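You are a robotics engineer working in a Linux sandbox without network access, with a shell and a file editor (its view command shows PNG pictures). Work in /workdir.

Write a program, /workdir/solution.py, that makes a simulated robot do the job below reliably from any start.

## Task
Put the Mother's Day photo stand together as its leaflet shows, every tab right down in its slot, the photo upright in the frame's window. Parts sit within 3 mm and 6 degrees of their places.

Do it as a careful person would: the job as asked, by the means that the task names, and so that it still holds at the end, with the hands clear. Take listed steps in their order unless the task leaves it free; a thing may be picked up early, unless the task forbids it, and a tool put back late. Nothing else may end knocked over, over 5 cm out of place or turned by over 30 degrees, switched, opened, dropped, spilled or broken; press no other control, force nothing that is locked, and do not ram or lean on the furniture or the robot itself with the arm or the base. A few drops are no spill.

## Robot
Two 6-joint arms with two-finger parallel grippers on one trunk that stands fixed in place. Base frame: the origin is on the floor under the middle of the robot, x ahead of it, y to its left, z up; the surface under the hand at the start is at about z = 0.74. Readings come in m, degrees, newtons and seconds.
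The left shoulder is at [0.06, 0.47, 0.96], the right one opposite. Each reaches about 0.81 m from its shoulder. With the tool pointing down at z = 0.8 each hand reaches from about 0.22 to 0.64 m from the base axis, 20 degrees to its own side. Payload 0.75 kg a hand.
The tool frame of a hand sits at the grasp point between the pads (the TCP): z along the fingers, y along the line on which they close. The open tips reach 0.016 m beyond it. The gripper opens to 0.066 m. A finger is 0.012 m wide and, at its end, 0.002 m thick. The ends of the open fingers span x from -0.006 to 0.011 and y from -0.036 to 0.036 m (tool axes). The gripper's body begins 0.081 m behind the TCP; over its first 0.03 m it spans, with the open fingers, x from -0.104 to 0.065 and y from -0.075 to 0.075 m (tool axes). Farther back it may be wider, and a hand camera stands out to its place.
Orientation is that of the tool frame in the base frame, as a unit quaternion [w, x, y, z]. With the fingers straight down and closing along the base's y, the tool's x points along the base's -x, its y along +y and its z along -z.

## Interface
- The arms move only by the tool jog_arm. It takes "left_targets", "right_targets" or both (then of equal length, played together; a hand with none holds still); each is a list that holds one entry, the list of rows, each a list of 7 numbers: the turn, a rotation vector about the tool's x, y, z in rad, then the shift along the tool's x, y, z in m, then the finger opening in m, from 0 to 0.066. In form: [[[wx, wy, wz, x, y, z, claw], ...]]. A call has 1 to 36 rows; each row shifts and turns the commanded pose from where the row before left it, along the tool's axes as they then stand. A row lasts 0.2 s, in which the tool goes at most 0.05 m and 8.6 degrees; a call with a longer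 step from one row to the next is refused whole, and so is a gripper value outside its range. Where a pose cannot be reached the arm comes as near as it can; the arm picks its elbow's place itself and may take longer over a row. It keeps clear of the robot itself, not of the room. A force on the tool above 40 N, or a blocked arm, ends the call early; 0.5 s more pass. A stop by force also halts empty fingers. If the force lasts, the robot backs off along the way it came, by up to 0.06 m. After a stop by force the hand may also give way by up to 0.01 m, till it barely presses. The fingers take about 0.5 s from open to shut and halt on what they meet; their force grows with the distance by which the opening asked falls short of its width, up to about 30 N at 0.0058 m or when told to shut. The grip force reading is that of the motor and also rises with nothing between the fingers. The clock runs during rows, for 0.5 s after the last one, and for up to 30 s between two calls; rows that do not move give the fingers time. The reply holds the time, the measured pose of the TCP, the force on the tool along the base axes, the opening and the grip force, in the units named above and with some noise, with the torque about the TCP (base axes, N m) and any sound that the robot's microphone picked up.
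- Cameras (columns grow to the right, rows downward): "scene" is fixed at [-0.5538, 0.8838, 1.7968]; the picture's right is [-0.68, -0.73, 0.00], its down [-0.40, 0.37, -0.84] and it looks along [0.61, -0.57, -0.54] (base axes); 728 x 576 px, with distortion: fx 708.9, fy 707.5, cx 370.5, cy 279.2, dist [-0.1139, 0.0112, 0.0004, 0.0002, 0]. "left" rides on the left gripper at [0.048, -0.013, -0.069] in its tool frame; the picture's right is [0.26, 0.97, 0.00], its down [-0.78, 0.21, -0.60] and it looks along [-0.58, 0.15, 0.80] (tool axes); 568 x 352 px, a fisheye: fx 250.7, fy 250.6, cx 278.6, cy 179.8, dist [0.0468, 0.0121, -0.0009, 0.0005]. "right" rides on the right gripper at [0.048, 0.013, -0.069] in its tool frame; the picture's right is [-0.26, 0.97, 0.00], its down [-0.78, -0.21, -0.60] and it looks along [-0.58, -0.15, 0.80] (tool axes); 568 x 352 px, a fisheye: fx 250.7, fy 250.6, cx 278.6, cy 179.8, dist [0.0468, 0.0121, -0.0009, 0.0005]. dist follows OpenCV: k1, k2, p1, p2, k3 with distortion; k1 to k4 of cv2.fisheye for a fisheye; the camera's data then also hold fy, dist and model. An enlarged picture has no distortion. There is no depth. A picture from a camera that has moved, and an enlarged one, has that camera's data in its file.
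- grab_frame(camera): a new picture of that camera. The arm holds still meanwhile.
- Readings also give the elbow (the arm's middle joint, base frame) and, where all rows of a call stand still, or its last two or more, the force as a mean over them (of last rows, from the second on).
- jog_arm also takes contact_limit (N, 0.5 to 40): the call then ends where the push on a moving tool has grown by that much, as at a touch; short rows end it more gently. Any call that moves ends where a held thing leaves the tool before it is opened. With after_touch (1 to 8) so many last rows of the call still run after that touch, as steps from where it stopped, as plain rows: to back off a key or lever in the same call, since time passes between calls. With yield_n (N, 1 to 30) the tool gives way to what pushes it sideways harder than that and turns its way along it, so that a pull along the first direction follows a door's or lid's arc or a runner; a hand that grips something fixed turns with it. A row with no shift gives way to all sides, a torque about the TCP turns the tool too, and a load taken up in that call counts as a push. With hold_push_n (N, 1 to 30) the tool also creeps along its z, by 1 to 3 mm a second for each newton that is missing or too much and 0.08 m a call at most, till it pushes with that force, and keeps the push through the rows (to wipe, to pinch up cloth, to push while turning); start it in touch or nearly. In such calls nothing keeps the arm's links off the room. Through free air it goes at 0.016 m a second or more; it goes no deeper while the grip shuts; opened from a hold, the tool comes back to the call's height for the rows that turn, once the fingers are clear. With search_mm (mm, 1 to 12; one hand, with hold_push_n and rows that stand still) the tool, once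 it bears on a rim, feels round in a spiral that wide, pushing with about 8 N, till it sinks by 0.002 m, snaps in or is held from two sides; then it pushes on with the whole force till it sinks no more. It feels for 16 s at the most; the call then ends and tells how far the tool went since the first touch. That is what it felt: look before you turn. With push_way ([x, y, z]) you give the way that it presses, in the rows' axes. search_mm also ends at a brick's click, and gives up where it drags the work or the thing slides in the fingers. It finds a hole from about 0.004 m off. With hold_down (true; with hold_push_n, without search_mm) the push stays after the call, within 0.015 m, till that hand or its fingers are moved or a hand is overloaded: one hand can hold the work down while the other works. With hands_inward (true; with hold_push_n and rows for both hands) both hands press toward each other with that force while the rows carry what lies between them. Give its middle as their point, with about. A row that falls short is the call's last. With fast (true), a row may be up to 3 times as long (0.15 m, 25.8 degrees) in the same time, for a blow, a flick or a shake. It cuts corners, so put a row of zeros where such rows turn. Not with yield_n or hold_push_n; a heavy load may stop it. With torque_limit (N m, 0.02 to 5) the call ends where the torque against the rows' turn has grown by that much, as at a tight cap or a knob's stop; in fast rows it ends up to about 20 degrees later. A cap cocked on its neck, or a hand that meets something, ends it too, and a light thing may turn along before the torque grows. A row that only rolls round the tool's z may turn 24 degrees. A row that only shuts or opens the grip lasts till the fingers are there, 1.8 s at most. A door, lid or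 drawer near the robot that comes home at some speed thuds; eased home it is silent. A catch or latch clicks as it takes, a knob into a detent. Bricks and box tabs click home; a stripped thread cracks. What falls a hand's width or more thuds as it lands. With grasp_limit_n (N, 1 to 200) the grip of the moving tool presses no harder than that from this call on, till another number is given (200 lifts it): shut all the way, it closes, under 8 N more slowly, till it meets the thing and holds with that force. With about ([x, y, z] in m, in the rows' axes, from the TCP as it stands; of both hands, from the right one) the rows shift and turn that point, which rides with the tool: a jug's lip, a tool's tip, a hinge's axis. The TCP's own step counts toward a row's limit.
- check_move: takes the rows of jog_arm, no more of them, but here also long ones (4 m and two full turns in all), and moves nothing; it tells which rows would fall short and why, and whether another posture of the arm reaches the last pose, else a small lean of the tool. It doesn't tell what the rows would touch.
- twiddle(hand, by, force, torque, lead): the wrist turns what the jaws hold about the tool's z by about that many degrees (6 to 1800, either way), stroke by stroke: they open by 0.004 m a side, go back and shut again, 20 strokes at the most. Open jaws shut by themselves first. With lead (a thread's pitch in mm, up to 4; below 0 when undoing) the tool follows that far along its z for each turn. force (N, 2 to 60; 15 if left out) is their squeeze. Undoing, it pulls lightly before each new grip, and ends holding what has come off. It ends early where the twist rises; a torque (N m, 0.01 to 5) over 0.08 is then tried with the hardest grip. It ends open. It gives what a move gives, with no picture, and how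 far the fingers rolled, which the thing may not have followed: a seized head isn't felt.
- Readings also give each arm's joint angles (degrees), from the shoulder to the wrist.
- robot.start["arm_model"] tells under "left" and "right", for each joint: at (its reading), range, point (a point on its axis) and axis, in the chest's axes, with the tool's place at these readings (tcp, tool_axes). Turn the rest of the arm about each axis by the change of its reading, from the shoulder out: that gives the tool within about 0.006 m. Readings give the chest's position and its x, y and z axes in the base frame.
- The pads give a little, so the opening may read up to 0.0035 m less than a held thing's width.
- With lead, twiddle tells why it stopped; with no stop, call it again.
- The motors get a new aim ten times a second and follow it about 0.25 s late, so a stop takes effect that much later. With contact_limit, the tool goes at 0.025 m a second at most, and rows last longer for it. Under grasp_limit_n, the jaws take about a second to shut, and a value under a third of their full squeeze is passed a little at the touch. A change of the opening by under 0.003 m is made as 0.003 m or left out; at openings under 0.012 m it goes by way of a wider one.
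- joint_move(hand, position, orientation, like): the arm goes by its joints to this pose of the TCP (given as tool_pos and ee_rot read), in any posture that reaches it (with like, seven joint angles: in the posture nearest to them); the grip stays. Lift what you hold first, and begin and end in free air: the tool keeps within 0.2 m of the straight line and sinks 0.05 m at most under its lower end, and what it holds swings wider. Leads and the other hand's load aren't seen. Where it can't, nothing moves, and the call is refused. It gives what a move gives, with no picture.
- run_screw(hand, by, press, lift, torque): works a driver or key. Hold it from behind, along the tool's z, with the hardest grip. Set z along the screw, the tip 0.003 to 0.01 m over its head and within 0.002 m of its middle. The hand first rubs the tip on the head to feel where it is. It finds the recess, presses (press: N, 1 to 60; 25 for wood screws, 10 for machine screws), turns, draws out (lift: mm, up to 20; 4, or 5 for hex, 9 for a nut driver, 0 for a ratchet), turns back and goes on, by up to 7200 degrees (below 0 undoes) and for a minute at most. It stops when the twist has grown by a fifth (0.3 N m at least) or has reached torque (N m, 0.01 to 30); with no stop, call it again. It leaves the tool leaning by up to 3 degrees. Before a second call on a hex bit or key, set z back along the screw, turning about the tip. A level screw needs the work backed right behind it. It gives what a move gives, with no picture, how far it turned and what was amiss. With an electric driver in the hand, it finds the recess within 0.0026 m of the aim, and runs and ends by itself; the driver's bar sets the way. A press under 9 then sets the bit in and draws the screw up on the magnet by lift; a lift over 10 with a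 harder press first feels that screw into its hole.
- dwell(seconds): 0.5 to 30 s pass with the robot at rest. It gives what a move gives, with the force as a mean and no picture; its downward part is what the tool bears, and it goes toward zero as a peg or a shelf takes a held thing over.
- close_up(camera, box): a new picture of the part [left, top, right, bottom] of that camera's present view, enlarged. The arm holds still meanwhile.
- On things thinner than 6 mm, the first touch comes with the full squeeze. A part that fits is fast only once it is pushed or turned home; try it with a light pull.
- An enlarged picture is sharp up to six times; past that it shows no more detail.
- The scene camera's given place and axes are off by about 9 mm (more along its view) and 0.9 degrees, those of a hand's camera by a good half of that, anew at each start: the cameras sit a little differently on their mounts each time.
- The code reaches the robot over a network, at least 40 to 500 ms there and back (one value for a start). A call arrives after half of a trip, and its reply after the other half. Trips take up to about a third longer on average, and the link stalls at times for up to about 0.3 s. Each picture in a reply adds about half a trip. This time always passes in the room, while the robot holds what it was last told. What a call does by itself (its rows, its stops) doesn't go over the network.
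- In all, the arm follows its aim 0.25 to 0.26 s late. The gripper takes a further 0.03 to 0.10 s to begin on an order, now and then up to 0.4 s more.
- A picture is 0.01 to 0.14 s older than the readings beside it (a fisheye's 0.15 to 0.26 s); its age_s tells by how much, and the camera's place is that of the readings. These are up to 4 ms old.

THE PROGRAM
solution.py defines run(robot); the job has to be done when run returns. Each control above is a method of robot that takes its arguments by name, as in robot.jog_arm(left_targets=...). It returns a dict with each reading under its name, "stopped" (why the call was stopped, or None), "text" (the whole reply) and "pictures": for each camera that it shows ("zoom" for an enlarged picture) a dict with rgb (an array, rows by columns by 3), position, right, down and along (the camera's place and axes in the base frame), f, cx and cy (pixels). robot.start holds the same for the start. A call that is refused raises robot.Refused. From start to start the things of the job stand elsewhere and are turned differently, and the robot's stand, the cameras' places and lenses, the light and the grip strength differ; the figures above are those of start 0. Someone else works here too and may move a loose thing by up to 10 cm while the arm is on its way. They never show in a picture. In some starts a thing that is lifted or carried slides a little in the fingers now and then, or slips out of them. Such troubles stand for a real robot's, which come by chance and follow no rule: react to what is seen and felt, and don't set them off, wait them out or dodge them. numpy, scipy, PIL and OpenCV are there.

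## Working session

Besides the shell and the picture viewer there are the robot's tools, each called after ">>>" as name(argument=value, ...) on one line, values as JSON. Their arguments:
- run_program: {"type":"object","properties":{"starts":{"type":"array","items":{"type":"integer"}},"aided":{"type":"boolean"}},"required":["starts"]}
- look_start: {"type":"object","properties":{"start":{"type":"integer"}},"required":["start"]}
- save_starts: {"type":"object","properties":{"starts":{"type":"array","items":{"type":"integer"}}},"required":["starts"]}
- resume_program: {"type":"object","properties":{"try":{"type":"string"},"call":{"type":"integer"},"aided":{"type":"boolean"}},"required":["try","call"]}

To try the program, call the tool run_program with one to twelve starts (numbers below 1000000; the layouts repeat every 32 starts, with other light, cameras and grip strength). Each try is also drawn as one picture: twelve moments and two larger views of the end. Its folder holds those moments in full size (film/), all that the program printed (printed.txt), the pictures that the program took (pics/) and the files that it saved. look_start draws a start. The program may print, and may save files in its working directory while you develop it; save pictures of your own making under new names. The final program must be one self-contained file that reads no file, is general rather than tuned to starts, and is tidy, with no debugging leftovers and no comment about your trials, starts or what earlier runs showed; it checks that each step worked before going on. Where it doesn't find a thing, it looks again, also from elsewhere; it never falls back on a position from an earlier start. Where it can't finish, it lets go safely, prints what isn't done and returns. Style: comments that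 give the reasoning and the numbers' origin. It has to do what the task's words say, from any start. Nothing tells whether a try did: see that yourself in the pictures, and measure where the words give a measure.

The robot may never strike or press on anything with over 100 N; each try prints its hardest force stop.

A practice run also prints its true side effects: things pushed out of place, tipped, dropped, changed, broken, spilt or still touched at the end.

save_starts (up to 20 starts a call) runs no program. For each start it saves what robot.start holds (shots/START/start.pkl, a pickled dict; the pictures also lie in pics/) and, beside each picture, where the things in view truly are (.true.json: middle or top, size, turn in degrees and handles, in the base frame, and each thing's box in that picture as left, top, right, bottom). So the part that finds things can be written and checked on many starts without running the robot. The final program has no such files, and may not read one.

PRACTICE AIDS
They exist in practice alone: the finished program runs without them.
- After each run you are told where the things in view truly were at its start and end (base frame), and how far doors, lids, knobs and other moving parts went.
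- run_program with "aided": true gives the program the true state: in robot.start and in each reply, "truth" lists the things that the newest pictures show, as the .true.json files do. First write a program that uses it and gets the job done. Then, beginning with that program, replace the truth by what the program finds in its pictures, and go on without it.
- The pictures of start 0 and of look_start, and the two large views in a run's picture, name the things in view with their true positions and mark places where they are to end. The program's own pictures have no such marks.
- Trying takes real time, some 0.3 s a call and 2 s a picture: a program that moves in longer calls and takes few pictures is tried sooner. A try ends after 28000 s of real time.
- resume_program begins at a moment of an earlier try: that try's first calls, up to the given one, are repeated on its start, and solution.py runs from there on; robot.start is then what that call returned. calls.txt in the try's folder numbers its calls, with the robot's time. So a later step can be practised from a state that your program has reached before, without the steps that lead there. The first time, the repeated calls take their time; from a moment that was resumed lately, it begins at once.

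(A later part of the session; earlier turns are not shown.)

```bash
cd /workdir && cat src/p7_job.py
```

```text
# ---------------------------------------------------------------- the job

class Carry:
    """Does one leg of a plan."""

    def __init__(self, bench, part, leg):
        self.bench, self.part, self.kind, self.leg = bench, part, part.kind, leg
        self.arm, self.watcher = leg.arm, bench.other(leg.arm)
        self.source = part.socket or Socket(MAT, part.pose)
        self.head_for(leg.socket, leg.end)

    def head_for(self, socket, station):
        self.socket, self.station, self.turn = socket, station, station.turn @ inv(self.leg.start.turn)
        self.depth, self.watching = min(self.kind.carry, socket.depth), False

    def do(self):
        self.approach()
        try:
            self.grasp()
            self.arm.glide(shift(Z * self.kind.rise) @ self.arm.tool, step=0.004)
            self.check_hold()
            self.put()
        except Trouble:
            note('BACK OUT', __import__('sys').exc_info()[1])  #D
            for grip in self.kind.grips:  # so that the next plan differs
                grip.cost += 2 * (grip.tool[:3, 2] @ self.leg.grip.tool[:3, 2] > np.cos(10 * DEG))
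            self.back_out()
            raise

    def approach(self):
        bench, part, arm, start = self.bench, self.part, self.arm, self.leg.start
        bench.park(self.watcher)
        if clearance(arm.bodies(opening=WIDE_OPEN)[:4], bench.obstacles(arm)) < 5 * MM:
            bench.park(arm)
        for opening in WIDE_OPEN, start.opening:  # the fingers go by whole mm, and small changes are left out
            arm.drive.set_fingers(opening, 1)
        bench.go_to(arm, shift(start.away) @ part.pose @ start.turn @ self.leg.grip.tool)
        seen = bench.measure(part, [bench.look(arm)], spread(1.5, 0.3) if part.socket else level_spread(3, 2))
        # From here the fingers hide much of it, so the doubt is acted on only once.
        part.doubted, part.socket = seen is False and not part.doubted, None
        if part.doubted:
            raise Trouble(f'the {part.name} is not where it was')

    def descend(self):
        part, arm, start, grip = self.part, self.arm, self.leg.start, self.leg.grip
        for share in (0.7, 0.4, 0):  # each stage teaches the drive its lags for the next
            arm.glide(shift(start.away * share) @ part.pose @ start.turn @ grip.tool)
        note('pick', step_of(inv(part.pose @ start.turn @ grip.tool) @ arm.tool) / UNITS)  #D

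    def grasp(self):
        part, arm, start, grip = self.part, self.arm, self.leg.start, self.leg.grip
        part.visited.append(self.source)
        self.descend()
        self.shut()
        # The pads centre and square the part; only its turn and shift along them stay.
        tip = start.turn @ grip.tool @ shift(FINGERTIP)
        off = step_of(inv(arm.tool @ shift(FINGERTIP)) @ part.pose @ tip) * (0, 1, 0, 1, 0, 1)
        arm.held, arm.hold = part, shift(FINGERTIP) @ motion(off) @ inv(tip)

    def shut(self):
        drive, grip = self.arm.drive, self.leg.grip
        if grip.light:
            drive.pinch(grip.shut)
        else:
            drive.set_fingers(grip.shut)
            self.check_hold()
        note('shut', drive.width / MM, grip.width / MM, drive.squeeze, drive.reply['stopped'] or '')  #D

    def holding(self):
        """Empty fingers either meet, or get to the opening asked and press on nothing. A light grip is lost in the
        motor's friction, though, so then the hand's own camera has to tell."""
        drive, grip = self.arm.drive, self.leg.grip
        if grip.light:
            return self.bench.sees_rose(self.arm)
        return drive.squeeze > 1.2 and max(grip.width - 6 * MM, 0.5 * MM) < drive.width < grip.width + 2.5 * MM

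    def check_hold(self):
        if not self.holding():
            raise Trouble(f'the {self.part.name} is not between the fingers')

    def aim(self, sunk, aside=0.0, lean=0.0):
        """The tool's pose that has the part so deep in the socket."""
        return shift(-X * aside) @ self.socket.pose(sunk) @ pose(rot(X * lean)) @ self.turn @ inv(self.arm.hold)

    def miss(self):
        """The part's turn and shift from where it is about to go in."""
        if self.arm.held:
            self.part.put(self.arm.tool @ self.arm.hold)
        return step_of(inv(self.socket.pose()) @ self.part.pose @ inv(self.turn))

    def sunk(self):
        return -self.miss()[5]

    def astray(self):
        return norm(self.miss()[3:5])

    def views(self):
        """The watcher's views of the part's lower end and of the socket, from two sides."""
        bench, part, arm, mouth, views = self.bench, self.part, self.arm, self.socket.pose(), []
        self.miss()
        end = part.shape.dots[part.shape.dots[:, 2] < 0.012]
        end = end[::len(end) // 20 + 1]
        shown = np.r_[apply(part.pose, part.shape.corners.clip(None, (1, 1, 0.075))),
                      mouth[:3, 3] + np.r_[np.eye(3), -np.eye(3)] * 0.025]
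        for _ in range(2):
            if views or not self.watching:
                last = self.aim(self.depth)
                ahead = [body for tool in (shift(self.station.away) @ last, last) for body in arm.bodies(arm.reach(tool))]
                bench.watch(self.watcher, [apply(part.pose, end), apply(mouth, end * (1, 1, 0))], ahead, views)
                self.watching = True
            views.append(bench.look(self.watcher, shown))
        note('views', *[((view.pose - mouth)[:3, 3] / MM).round() for view in views])  #D
        return views

    def sight(self):
        """Measures the part against what it goes into, and tells whether both were seen."""
        bench, part, arm, host = self.bench, self.part, self.arm, self.socket.host
        views, landmarks = self.views(), BOARD if host is MAT else [host]
        if host is not MAT:
            bench.measure(bench.base, views, level_spread(1.5, 3))
        if host not in (MAT, bench.base):
            bench.measure(host, views, spread(1, 0.4))
        # A low view shows little of the board and may be some mm off, so each is made true right at the socket.
        seen = all([bench.find_camera(view, landmarks, spread(0.03, 2)) for view in views])
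        close = [View(view.pictures[1:], view.pose, view.robot_parts) for view in views]
        for view in close:
            bench.find_camera(view, landmarks, spread(0.03, 0.3))
        if arm.held:
            sway = 1.5 if self.kind.round else 0.5  # flat faces square a part in the pads
            doubt = spread(np.array([sway, 3, sway]), np.array([2, 0.7, 2]))
            roll = arm.hold[:3, 0] * 5 * DEG * (self.kind is LETTER_O)  # but a ring rolls between them
            doubt[:3, :3] += np.outer(roll, roll)
            found = any(bench.measure(part, close, doubt * wider, arm.tool @ shift(FINGERTIP)) for wider in (1, 8))
            arm.hold = inv(arm.tool) @ part.pose
        else:
            found = bench.measure(part, close, IN_SOCKET)
        note('seen', seen, found, self.miss() / UNITS)  #D
        return seen and found

    def sink(self, depth, stride=0.0035):
        """Lowers the part stride by stride, as long as it follows. The soft joints then press with no more than
        1 to 2 N for each mm of the stride."""
        while (sunk := self.sunk()) < depth:
            # Pushing it sideways would only drag the base.
            by = self.socket.pose()[:3, :3] @ [*self.miss()[3:5], -min(sunk + stride, depth + 0.004)]
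            aim = shift(by) @ self.aim(0)
            self.arm.glide(aim, step=max(stride / 12, 0.0015), touching=True)
            note('  sink', self.miss() / UNITS, self.arm.drive.force)  #D
            if self.sunk() < sunk + MM and self.kind is PLANTER:
                # Its foot is a step narrower; rubbed round, it drops off that step.
                rounds = [shift([*way, 0]) @ aim for radius in (1, 2) for way in circle(radius * MM, 7)]
                self.arm.drive.follow(self.arm.reach(np.array(rounds + [aim])), None)
                note('  rub', self.miss() / UNITS, self.arm.drive.force)  #D
            if self.sunk() < sunk + MM:
                return False
        return True

    def peck(self):
        """Tries the socket once. The hand lands some 0.6 mm off, anew each time, and a slot has 0.2 mm of play, so
        this takes a few goes."""
        # A wide tab goes in by one corner first, which then turns the rest into line.
        arm, lean = self.arm, 1.2 * DEG * (self.kind in (FRAME, PHOTO, CREST))
        arm.glide(self.aim(-0.004, lean=lean), step=0.002)
        near = self.miss()  #D
        arm.glide(self.aim(0.003, lean=lean), step=0.0015, touching=True)
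        note('near', near[3:] / MM, 'peck', self.miss() / UNITS, arm.drive.force)  #D
        light = self.leg.grip.light
        inside = self.sunk() > 0.5 * MM and self.astray() < 3 * MM and self.sink(0.002 if light else 0.004)
        if inside and (light or self.astray() > 2 * MM):
            # It may have given way in the fingers instead. A stem that stands on the rim is 1.2 mm off or more.
            inside = self.sight() and self.sunk() > 1.2 * MM and not (
                light and norm(apply(self.part.pose, Z * self.sunk()) - self.socket.pose()[:3, 3]) > MM)
            note('check', inside, (apply(self.part.pose, Z * self.sunk()) - self.socket.pose()[:3, 3]) / MM)  #D
        if not inside:
            self.swivel_back()
            arm.glide(shift(Z * (0.004 + max(self.sunk(), 0))) @ arm.tool, self.aim(-0.010), step=0.004)
        return inside

    def swivel_back(self):
        """Each miss may turn the part by some degrees between the pads, and the hand has to lean to make up for it.
        So while the tab bears on the rim, the hand turns back to the grip that was planned."""
        arm, planned = self.arm, self.socket.pose() @ self.station.turn @ self.leg.grip.tool
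        swivel = rotvec(inv(arm.tool) @ planned)[1]
        if abs(swivel) > 4 * DEG and not self.kind.round:
            back = shift(FINGERTIP) @ pose(rot(Y * swivel)) @ shift(-FINGERTIP)
            arm.glide(shift(-Z * 2 * MM) @ arm.tool @ back, step=0.0015, touching=True)
            arm.hold = inv(arm.tool) @ self.part.pose
            note('SWIVEL', swivel / DEG, arm.drive.force)  #D

    def has_room(self):
        """Whether palm and arm keep off everything, with the part as it now sits in the fingers."""
        bodies = self.arm.bodies(self.arm.reach(self.aim(self.depth)))[4:]
        note('room', clearance(bodies, self.bench.things()) / MM, rotvec(inv(self.aim(0)) @ self.socket.pose() @ self.station.turn @ self.leg.grip.tool) / DEG)  #D
        return clearance(bodies, self.bench.things(), 0) > MM - PALM.margin

    def put(self):
        part, arm = self.part, self.arm
        self.bench.go_to(arm, self.aim(-0.025, 2 * self.kind.aside))
        arm.glide(self.aim(-0.012, self.kind.aside / 2), step=0.004)
        part.visited.append(self.socket)
        if self.depth:
            self.insert()
        else:
            arm.glide(self.aim(-0.004), step=0.002)
            arm.glide(self.aim(0), step=0.002, touching=True)
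        self.release()
        part.put(self.socket.seat @ self.turn)
        part.settle()  # for now, so that it goes along if the base is seen to have slid
        seen = False
        try:
            seen = self.depth and self.sight()
            part.settle()
        finally:
            part.socket = part.socket if seen else None

    def insert(self):
        for attempt in range(30):
            self.check_hold()
            if not any(self.sight() and self.has_room() for _ in range(3)):
                raise Trouble(f'the {self.part.name} is not seen as it should sit over its place')
            if self.peck():
                self.sink(self.depth - MM, 0.1)
                note('IN', self.part.name, attempt + 1)  #D
                return
        raise Trouble(f'the {self.part.name} does not go in')

    def release(self):
        arm = self.arm
        arm.drive.relax()
        arm.drive.set_fingers(self.station.opening)
        arm.held = None
        arm.glide(shift(self.station.away) @ arm.tool, step=0.004)

    def back_out(self):
        """After trouble: puts the part back if it is still in the fingers, and gets the open hand clear."""
        arm = self.arm
        if not (arm.held and self.holding()):
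            self.miss()
            self.station = self.leg.start
            return self.release()
        try:
            if self.astray() < 0.03 and self.sunk() > -0.02:
                arm.glide(shift(Z * (0.025 + self.sunk())) @ arm.tool, step=0.004)
            self.bench.park(self.watcher)
            self.head_for(self.source, self.leg.start)
            self.put()
        finally:
            if arm.held:
                self.set_down()

    def set_down(self):
        """The last resort: lowers the part till it all but touches whatever is under it, and lets go."""
        arm, obstacles = self.arm, self.bench.obstacles(self.arm)
        postures = arm.true.joints(line(arm.tool, shift(-Z * 0.4) @ arm.tool, step=0.003))
        path = itertools.takewhile(lambda joints: leeway(joints) > 0 and clearance(arm.loaded(joints), obstacles) > 0,
                                   postures)
        with contextlib.suppress(Trouble):
            arm.drive.follow([arm.joints, *path], None)
        self.miss()
        self.release()


class Slide(Carry):
    """A leg on which the part stays on the table."""

    def ends(self):
        return [at @ station.turn @ self.leg.grip.tool
                for at, station in ((self.part.pose, self.leg.start), (self.socket.seat, self.leg.end))]

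    def do(self):
        self.leg.start.opening = self.leg.end.opening = self.leg.grip.width + 5 * MM
        self.approach()
        try:
            self.descend()
            if self.kind not in BY_THE_STEM:
                self.shut()
            self.arm.glide(self.ends()[1], step=0.003, touching=True)
            self.part.put(self.socket.seat)
        finally:
            self.release()


class Job(Bench):
    """Chooses the moves and puts them in order."""

    def plan(self, part):
        obstacles = self.things(part)
        return Plan(part, stops_for(part, self.parts, obstacles), self.arms, obstacles)

    def plan_ahead(self, part, wait=False):
        """A plan for a part whose turn is still to come. Either it is set aside now, or it is left to `wait` till
        the parts before it stand, which may then be some mm off."""
        turn, twins = self.parts.index(part), kit()
        for index, (twin, real) in enumerate(zip(twins, self.parts)):
            twin.put(twin.home.seat if 0 < index < turn else real.pose)
            twin.known = index != turn and (real.known or index < turn)
        later = BOARD + self.room + [twin for twin in twins if twin.known]
        off = [Body(twin.name, twin.shape, spot(6, y, 0) @ twin.pose) for twin in twins[1:turn] for y in (-6, 6)]
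        first = later + off if wait else self.things(part)
        return Plan(twins[turn], stops_for(part, twins, first + later), self.arms, first, later, direct=wait)

    def slide(self, part, kind, goal, obstacles):
        """A way to slide the part to a pose with the grips of this kind, or None."""
        for leg in Plan(Part(part.name, kind, Socket(MAT, goal), Socket(MAT, part.pose)), [], self.arms, obstacles).legs:
            move = Slide(self, part, leg)
            path = leg.arm.true.joints(line(*move.ends(), step=0.004))
            if leeway(path).min() > 0 and np.abs(np.diff(path, axis=0)).max(initial=0) < 20 * DEG and all(
                    clearance(leg.arm.bodies(joints, leg.grip.width + 5 * MM), obstacles, MM) > 0 for joints in path):
                return move
        return None

    def nudge(self, part, planner):
        """A way to slide and turn a rose that can't be gripped as it lies, or None. Small moves are tried first."""
        start, kind, best = part.pose, BY_THE_STEM.get(part.kind), (np.inf, None)
        bloom = apply(start, part.kind.heart)
        # A finger may graze the mat's edge; that only leads it toward the stem.
        obstacles = [TRIMMED_MAT if body is MAT else body for body in self.things(part)]
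        if not (kind and self.slide(part, kind, start, obstacles)):
            return None

        def room(at):
            return clearance([Body(part.name, part.shape, shift(Z * 2 * MM) @ at)], self.things(part), 0)

        def falls(by):  # off the mat's edge, if the slide ends a cm off
            underfoot = bloom * (1, 1, 0)
            return buried(underfoot + by + np.c_[circle(0.012, 8), np.zeros(8)]).min() < buried(underfoot)

        for size in np.linspace(0.3, 1, 240):
            step = self.random.uniform(-size, size, 6) * (0, 0, 80 * DEG, 0.06, 0.06, 0)
            step[3:] *= np.sign(step[3:] @ rot(step[:3] / 2) @ start[:3, 2])  # open fingers can't pull on the stem
            way = [shift(bloom) @ motion(step * share) @ shift(-bloom) @ start for share in np.linspace(0, 1, 9)]
            if best[0] > 2 + 6 * size and not falls(step[3:]) and min(map(room, way)) > room(start) - MM:
                part.put(way[-1])
                cost = planner(part).cost
                part.put(start)
                if cost < best[0] and (move := self.slide(part, kind, way[-1], obstacles)):
                    best = cost, move
                    note('NUDGE', part.name, cost, step / UNITS, move.arm.side, move.ends()[0][2, :3])  #D
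        return best[1]

    def next_move(self, part, planner):
        plan = planner(part)
        note('PLAN', part.name, plan.cost, [(leg.arm.side, leg.grip.width, leg.grip.tool[:3, 2]) for leg in plan.legs])  #D
        if plan.legs:
            return Carry(self, part, plan.legs[0])
        if part.kind is STRUT and norm(self.base.pose[:2, 3]) < 0.015:  # its slot is the farthest
            return self.draw_base()
        return self.nudge(part, planner)

    def cornered(self, part):
        """Whether a loose part had better be moved into the open now, before the stand is in the way."""
        if not part.known or part.socket or part.tries > 5 or part.home in part.visited:
            return False
        waiting = self.plan_ahead(part, wait=True).cost
        return waiting > 3 and self.plan_ahead(part).cost + 0.5 <= waiting

    def choose(self, part, twin):
        """Of two like parts that lie loose, the one that is easier to get at goes first."""
        cost, poses = self.plan(part).cost, (part.pose, twin.pose)
        for order in poses[::-1], poses:
            part.put(order[0])
            twin.put(order[1])
            if order is poses or self.plan(part).cost < cost - 2:
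                return

    def draw_base(self):
        """A way to slide the base 3 cm toward the right shoulder, by the rim of the planter's pocket, or None."""
        base = self.base
        others = [body for body in self.things(base) if body.high[2] > (MAT_TOP + 1) * MM]
        toward = unit((self.arms[1].true.shoulder[:3, 3] - base.middle) * (1, 1, 0)) * 0.03
        goal = max((shift(rot(Z * angle * DEG) @ toward) @ base.pose for angle in (0, -20, 20, 40)),
                   key=lambda at: clearance([Body('base', base.shape, at)], others))
        floor = Body('floor', base.shape, shift(-Z * POCKET * MM) @ base.pose)
        return self.slide(base, BASE_RIM, goal, others + [floor])

    def unfinished(self):
        return [part for part in self.parts[1:] if part.socket is not part.home]

    def advance(self):
        """Makes one move, with the first part that isn't home unless a later one has to be set aside."""
        first, *later = self.unfinished()
        for twin in later:
            if twin.kind is first.kind and all(part.known and not part.visited for part in (first, twin)):
                self.choose(first, twin)
        part = next(filter(self.cornered, later), first)
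        part.tries += 1
        note('ADVANCE', part.name, 'ASIDE' * (part is not first))  #D
        if not part.socket:
            self.locate(part)
        if part.socket is not part.home:
            move = self.next_move(part, self.plan if part is first else self.plan_ahead)
            if move:
                move.do()
                if move.part is self.base:
                    self.inspect()
            elif part is first:
                raise Trouble(f'no grip was found that brings the {part.name} to its place')
            else:
                part.tries += 2  # it may be easier to get at once the racks are empty

    def assemble(self):
        self.find_room()
        for least in CLEAR, FAINT:
            if missing := [part for part in self.parts if not part.known]:
                self.find(missing, self.survey(), least)
        failures = 0
        for _ in range(60):  # about three times the moves that it takes
            checkpoint(self)  #D
            try:
                if failures:
                    self.inspect()
                self.advance()
                if not self.unfinished():
                    self.inspect()
                failures = 0
            except Trouble:
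                note('TROUBLE', __import__('sys').exc_info()[1])  #D
                failures += 1
                if failures == 8:
                    raise
            if not self.unfinished():
                return
        raise Trouble('the parts do not stay in their places')


def run(robot):
    job = Job(robot)
    try:
        job.assemble()
    except (Trouble, robot.Refused) as trouble:
        print(f'Stopped, because {trouble}.')
    for arm in job.arms:
        try:
            job.park(arm)
        except (Trouble, robot.Refused) as trouble:
            print(f'Not drawn back, because {trouble}.')
    left = [part.name for part in job.unfinished()]
    print(f"Not in place: {', '.join(left)}." if left else 'The photo stand is put together.')
```

```bash
cd /workdir && cat src/p6_bench.py; cat k11.py
```

```text
# ---------------------------------------------------------------- looking

PARKED = np.array([0, -25, 115, 0, 70, 0]) * DEG  # drawn in and high up, beside the mat

UNSEEN = [Body('loose parts', ROOM[0].shape, shift(Z * 0.09))]  # a rose on end is that high

IN_SOCKET = spread(1.5, np.array([0.4, 0.4, 2]))  # the doubt about a part that stands in a socket

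CLEAR, FAINT = 0.1, 0.005  # merits of a sighting; a faint one is worth a closer look if there is no other

# Places (x, y) that each hand looks at in turn. The first ones have many edges round them.
SURVEY = {'left': [(0, 60), (-40, 200), (-60, 0), (70, 130), (-140, 120), (70, 20), (-130, 300), (-20, -60)],
          'right': [(0, -100), (-50, -230), (-60, -20), (70, -130), (-140, -150), (40, -360), (-130, -370), (-20, 50)]}


class Bench:
    """What is known of the table, the parts and the arms, and the ways of looking at them."""

    def __init__(self, robot):
        self.robot, self.parts, self.random = robot, kit(), np.random.default_rng(0)
        self.base = self.parts[0]
        self.place_robot(np.eye(4))

    def place_robot(self, board):
        self.arms = [Arm(self.robot, side, board) for side in ('left', 'right')]
        self.room = ROOM + [Body('deck', DECK, inv(board))]

    def other(self, arm):
        return self.arms[arm is self.arms[0]]

    def things(self, *without):
        """All that stands still."""
        held = [arm.held for arm in self.arms]
        return BOARD + self.room + [part for part in self.parts if part.known and part not in (*held, *without)]

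    def obstacles(self, arm, *without):
        other = self.other(arm)
        return self.things(*without) + other.loaded(other.joints)

    def go(self, arm, postures, more=()):
        """Takes the first of the postures that has room and a free way to it. `more` is space to keep out of, or to
        get out of."""
        obstacles = self.obstacles(arm)
        roomy = (joints for joints in postures
                 if clearance(arm.loaded(joints), obstacles + list(more), 0.1) > arm.caution(joints))
        obstacles += [body for body in more if clearance(arm.loaded(arm.joints), [body]) > 0.01]
        for joints in itertools.islice(roomy, 8):
            stops = route(arm, joints, obstacles)
            if stops:
                return arm.travel(stops)
        raise Trouble(f'the {arm.side} arm has no free way')

    def go_to(self, arm, tool):
        stops = route(arm, arm.reach(tool), self.obstacles(arm))
        if not stops:
            raise Trouble(f'the {arm.side} arm has no free way')
        arm.travel(stops)

    def park(self, arm):
        if sweep(arm.joints, PARKED) > 0.05:
            self.go(arm, [PARKED])

    def find_room(self):
        """Finds the board and the leaflet, to a few cm, with the scene camera."""
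        data = self.robot.start['pictures']['scene']
        for _ in range(3):
            view = View([Picture(data)], camera_pose(data), self.arms[0].bodies() + self.arms[1].bodies() + self.room[-1:])
            seen = find_board(view, self.parts)
            if seen:
                board = view.pose @ inv(seen.pose)  # any tilt in this is the camera's
                self.place_robot(pose(rot(rotvec(board) * Z), apply(board, Z * MAT_TOP * MM) * (1, 1, 0)))
                self.room += find_leaflet([seen], self.things())
                return
            data = self.robot.grab_frame(camera='scene')['pictures']['scene']
        raise Trouble('the board was not found')

    def look(self, arm, points=None):
        """A view from a hand's camera, with a close-up of the points if there are any. The camera finds its own
        pose from the board's edges, and the arm's calibration learns from that."""
        wide = Picture(self.robot.grab_frame(camera=arm.side)['pictures'][arm.side])
        view = View([wide], arm.true.camera(arm.joints), self.robot_parts(arm))
        view.balance(self.things())
        doubt = 2 * arm.true.doubt(arm.joints)
        if len(arm.true.sights) < 4:  # the base slides when parts are put in, so it is a landmark only at first
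            view = lock_on(view, self.things(), doubt)
            for doubt in spread(2, 10), spread(0.7, 4):
                fit = self.find_camera(view, BOARD + [self.base], doubt)
        else:
            fit = self.find_camera(view, BOARD, doubt)
        if fit:
            arm.true.learn(arm.joints, view.pose, fit.info)
        view.robot_parts = self.robot_parts(arm)
        if points is not None:
            view.pictures += self.close_up(arm, view, points).pictures
        return view

    def close_up(self, arm, view, points):
        """A new, enlarged view of the points, from where the arm has taken a wide one."""
        wide, pictures = view.pictures[0], []
        box = wide.box_round(apply(inv(view.pose), points))
        if box:
            pictures = [Picture(self.robot.close_up(camera=arm.side, box=box)['pictures']['zoom'])]
            pictures[0].tint = wide.tint
        return View(pictures, view.pose, self.robot_parts(arm))

    def robot_parts(self, arm):
        """What the arm's camera may see of the robot."""
        return arm.bodies()[:4] + self.other(arm).bodies()

    def scenery(self):
        return self.things() + [arm.held for arm in self.arms if arm.held]

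    def find_camera(self, view, landmarks, doubt):
        """Corrects the view's pose. Right fits find some 90 % of the edges, wrong ones under 50 %."""
        fit = Fit([view], landmarks, self.scenery(), view.pose, doubt)
        if fit.share < 0.55:
            return None
        view.pose = inv(fit.moved) @ view.pose
        return fit

    def survey(self):
        """Looks the table over with both hands, in the postures about which their calibration knows least."""
        views = [self.look(arm) for arm in self.arms]
        for arm in self.arms:
            self.park(self.other(arm))
            for x, y in SURVEY[arm.side]:
                places = viewpoints(arm, spot(x, y, MAT_TOP)[:3, 3], (0.2, 0.36), (45, 90), self.random, 60)
                postures = [self.random.choice(postures) for _, postures in places]
                self.go(arm, sorted(postures, key=lambda joints: -np.linalg.det(arm.true.doubt(joints))), UNSEEN)
                views.append(self.look(arm))
        return views

    def find(self, parts, views, least=CLEAR):
        """Seeks the parts all over the table in these views. The likeliest sighting is given out first, so that
        no part is taken for another."""
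        bodies = self.things()
        evidence = [Evidence(view, view.pictures[0], bodies) for view in views]
        xs, ys = range(-250, 300, 8), range(-620, 600, 8)
        places = lattice(xs, ys, 0, [0])
        above = Z * 8  # so high that the rays are as good as plumb
        rays = unit(places[:, :3, 3] + Z * MAT_TOP * MM - above)
        places[:, :3, 3] = above + rays * cast(BOARD + ROOM[:1] + [self.base], above, rays)[0][:, None]
        found = [(*sighting, kind) for kind in dict.fromkeys(part.kind for part in parts)
                 for sighting in sightings(kind, evidence, bodies, places.reshape(len(xs), len(ys), 4, 4))]
        for merit, at, kind in sorted(found, key=lambda sighting: -sighting[0]):
            missing = [part for part in parts if part.kind is kind and not part.known]
            if missing and merit > least and all(norm(part.middle - apply(at, kind.middle)) > 0.014
                                                for part in self.parts if part.known):
                missing[0].put(at)
                missing[0].known = True

    def move(self, part, by):
        """Notes that a part has moved, and with it all that sits in it."""
        part.put(by @ part.pose)
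        for guest in self.parts:
            if guest.socket and guest.socket.host is part:
                self.move(guest, by)

    def measure(self, part, views, doubt, frame=None):
        """Fits the part's pose to the views, from a guess with this doubt in this frame (else the board's axes at
        the part's origin). Tells whether the part was seen there, or gives None if it would be hidden."""
        frame = shift(part.pose[:3, 3]) if frame is None else frame
        if part.kind.round:  # its spin doesn't show
            axis = part.pose[:3, 2] @ frame[:3, :3]
            across = np.eye(3) - 0.99 * np.outer(axis, axis)
            doubt = doubt.copy()
            doubt[:3, :3] = across @ doubt[:3, :3] @ across
        fit = Fit(views, [part], self.scenery(), frame, doubt, spacing=5)
        seen = bool(fit.share > (0.45 if part.kind.round else 0.55)) if fit.count > 12 else None
        if seen:
            self.move(part, fit.moved)
        return seen

    def find_base(self, views, doubt):
        """Tells whether the base shows, and notes where it has slid to. A low view shows little of the board and may
        be some mm off, so each is then made true at the base."""
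        seen = self.measure(self.base, views, doubt)
        for view in views if seen else ():
            self.find_camera(view, [self.base], spread(0.03, 2))
        return seen

    def watch(self, arm, sets, more, unlike=(), heights=(8, 60)):
        """Brings the arm's camera to where it sees most of each of these sets of points. One picture tells distance
        to a few mm only, so a further one should look across the lines of sight of the views that it is `unlike`."""
        target, bodies, rated = np.vstack(sets).mean(0), self.scenery() + self.other(arm).bodies(), []
        for place, postures in viewpoints(arm, target, (0.13, 0.36), heights, self.random, 200):
            merit = 3 * np.mean([np.sqrt(in_sight(place, points, bodies).mean()) for points in sets])
            merit -= 2 * norm(place - target)
            merit += 3 * min([0.75] + [norm(np.cross(unit(view.pose[:3, 3] - target), unit(place - target)))
                                       for view in unlike])
            rated += [(merit - 0.4 * sweep(joints, arm.joints), joints) for joints in postures]
        self.go(arm, [joints for _, joints in sorted(rated, key=lambda pair: -pair[0])], more)

    def look_round(self, points, count=3):
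        """Views of some points from several sides, by the nearer hand."""
        arm, views = min(self.arms, key=lambda arm: norm(arm.true.shoulder[:3, 3] - points.mean(0))), []
        self.park(self.other(arm))
        for _ in range(count):
            self.watch(arm, [points[::len(points) // 40 + 1]], UNSEEN, views, (15, 85))
            views.append(self.look(arm, np.r_[points, points.mean(0) + np.r_[np.eye(3), -np.eye(3)] * 0.045]))
        return views

    def fills_window(self, photo):
        """Down in its pocket the photo shows no edge. Its grass then fills the foot of the window, and has far less
        blue in it than the frame's back or the photo's white border."""
        points = apply(photo.pose, np.array([(-1.3, y, 14) for y in range(-4, 22, 2)]) * MM)
        view, = self.look_round(points, 1)
        picture = view.pictures[-1]
        tones = tone(picture.sample(picture.project(apply(inv(view.pose), points))[None]))[0] - picture.tint
        note('window', np.median(tones, 0))  #D
        return np.median(tones[:, 2]) < -0.2

    def sees_rose(self, arm):
        """Whether a hand's camera shows the bloom in its fingers. That may be in deep shade, so only the hue counts.
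        Wood is reddish too, but has less blue in it."""
        picture = self.look(arm).pictures[0]
        patch = apply(arm.hold, arm.held.kind.heart) + lattice(range(-5, 6), range(-5, 6), 0, [0])[:, :3, 3]
        rgb = picture.sample(picture.project(apply(inv(arm.true.lens), patch))[None])[0]
        light, red, blue = (tone(rgb, floor=2) - picture.tint).T
        petals, calyx, hollow = (red > 0.3) & (blue > -0.25), (red < -0.3) & (blue < -0.3), light < np.log(12)
        note('holding', np.mean(petals | calyx | hollow), arm.drive.width / MM)  #D
        return np.mean(petals | calyx | hollow) > 0.4

    def stands_in(self, part, socket, views):
        """Fits the part to the views at whatever depth in a socket suits them best, and tells whether it is there."""
        others = [body for body in self.scenery() if body is not part]
        guesses = [socket.pose(sunk) for sunk in np.arange(socket.depth, 0, -0.006)]
        best = max((Fit(views, [Body(part.name, part.shape, at)], others, at, IN_SOCKET, spacing=5) for at in guesses),
                   key=lambda fit: fit.found - fit.count / 2)
        part.put(best.moved @ best.frame)
        return bool(self.measure(part, views, IN_SOCKET))

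    def seek(self, part, at):
        """Looks for a part about a pose: in a socket there, or else lying loose."""
        part.put(at)
        part.known = True  # the hands keep off the place meanwhile
        part.settle()
        if part.kind is PHOTO and part.socket is part.home and self.fills_window(part):
            return
        views = self.look_round(apply(at, part.shape.dots))
        self.find_base(views, level_spread(1.5, 3))
        # Roses creep, so loose neighbours are sought anew as well.
        near = [other for other in self.parts[1:] if other is not part and other.known and not other.socket
                and norm(other.middle - part.middle) < 0.09]
        if not any(self.stands_in(part, socket, views) for socket in dict.fromkeys(part.visited)
                   if socket.depth and norm(socket.seat[:2, 3] - at[:2, 3]) < 0.03):
            for each in part, *near:
                each.known, each.socket = False, None
            self.find([part, *near], views)
            for other in near:
                other.known = True

    def locate(self, part):
        """Makes sure of where a part is: it looks where the part should be, then where it has been, then everywhere."""
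        places = []
        for at in [part.pose] * part.known + [socket.seat for socket in part.visited[:-3:-1]]:
            if all(norm(at[:3, 3] - place) > 0.04 for place in places):
                places.append(at[:3, 3])
                self.seek(part, at)
                if part.known:
                    return part.settle()
        self.find([part], self.survey(), FAINT)
        raise Trouble(f"the {part.name} is {'elsewhere' if part.known else 'nowhere to be seen'}")

    def inspect(self):
        """Looks the stand over: where the base is, and whether each part still sits in its place."""
        base, standing = self.base, [part for part in self.parts[1:] if part.socket is part.home]
        views = self.look_round(np.vstack([apply(part.pose, part.shape.corners) for part in (base, *standing)]))
        if not self.find_base(views, level_spread(5, 8)):
            evidence = [Evidence(view, view.pictures[0], BOARD + self.room) for view in views]
            poses = base.pose @ lattice(range(-110, 111, 10), range(-110, 111, 10), 0, range(-30, 31, 10))
            best = poses[sum(seen.score(base.shape, poses) for seen in evidence).argmax()]
            self.move(base, best @ inv(base.pose))
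            if not self.find_base(views, level_spread(5, 8)):
                raise Trouble('the base is not to be seen')
        for part in standing:
            seen = part.kind is PHOTO or self.measure(part, views, IN_SOCKET)
            part.settle()
            if seen is False:
                part.socket = None
        note('INSPECT', [part.name for part in standing if not part.socket])  #D
exec(open('ld.py').read())
import sys
def slid(views,part,bodies):
    """views: own views before and after, both given the pose of the first"""
    pts,nor,_=part.shape.skin; pts=part.shape.dots; cam=views[0].pose; pts=apply(part.pose,pts[pts[:,2]>part.shape.high[2]-.02]); pts=pts[in_sight(cam[:3,3],pts,bodies+[part])]
    ss=np.arange(-2,9,.25)*MM; seen=apply(inv(cam),pts+ss[:,None,None]*part.pose[:3,2])
    A,B=[np.log(v.pictures[0].sample(v.pictures[0].project(seen))+10) for v in views]
    d=B-A[8]; d-=np.median(d,axis=(1,2),keepdims=True); c=np.abs(d).mean((1,2))
    return ss[c.argmin()]/MM,c.min(),c[8],len(pts)
for d in sorted(glob.glob('runs/03[23]_*')):
    n=d[5:8]+'.'+d.split('start')[1]; r=Run(n); L=open(d+'/notes.txt').read().split('\n'); C=lambda w:[int(l[1:l.index(']')]) for l in L if w in l]; held=C('] holding')
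    for c,c2 in zip(held,held[1:]):
        if not any(c<x<c2 for x in C('] near')) or any(c<x<c2 for x in C('ADVANCE')): continue
        k,kb=[next((i for i,f in enumerate(r.fits) if f['call']==x),None) for x in (c,c2)]; k2=next((i for i,f in enumerate(r.fits) if f['call']>c and 'rose' in f['targets'][0][0]),None)
        side=r.log[c-1][1]['camera']; f=r.fits[k2]; T=f['frame']@motion(f['step'])@inv(f['frame'])@f['targets'][0][2]; kind=TALL_ROSE if 'tall' in f['targets'][0][0] else SHORT_ROSE
        z=[max([t['foot_top_z'][0] for t in r.log[x-1][2].get('truth') or [] if 'rose' in t['name'] and t['tilt']<40]+[0])-[l[2] for l in r.log[:x] if l[0]=='jog_arm'][-1][side+'_tool_pos'][2] for x in (c,c2)]
        va,vb=r.args(k)[0][0],r.args(kb)[0][0]; ang=np.arccos(unit(va.pose[:3,3]-apply(T,kind.heart))@T[:3,2])/DEG
        print('ang %3.0f true %4.1f est %4.1f  %.3f %.3f n%d %s@%d'%(ang,(z[1]-z[0])*1000,*slid([va,vb],Body('p',kind.shape,T),va.robot_parts),n,c))
```

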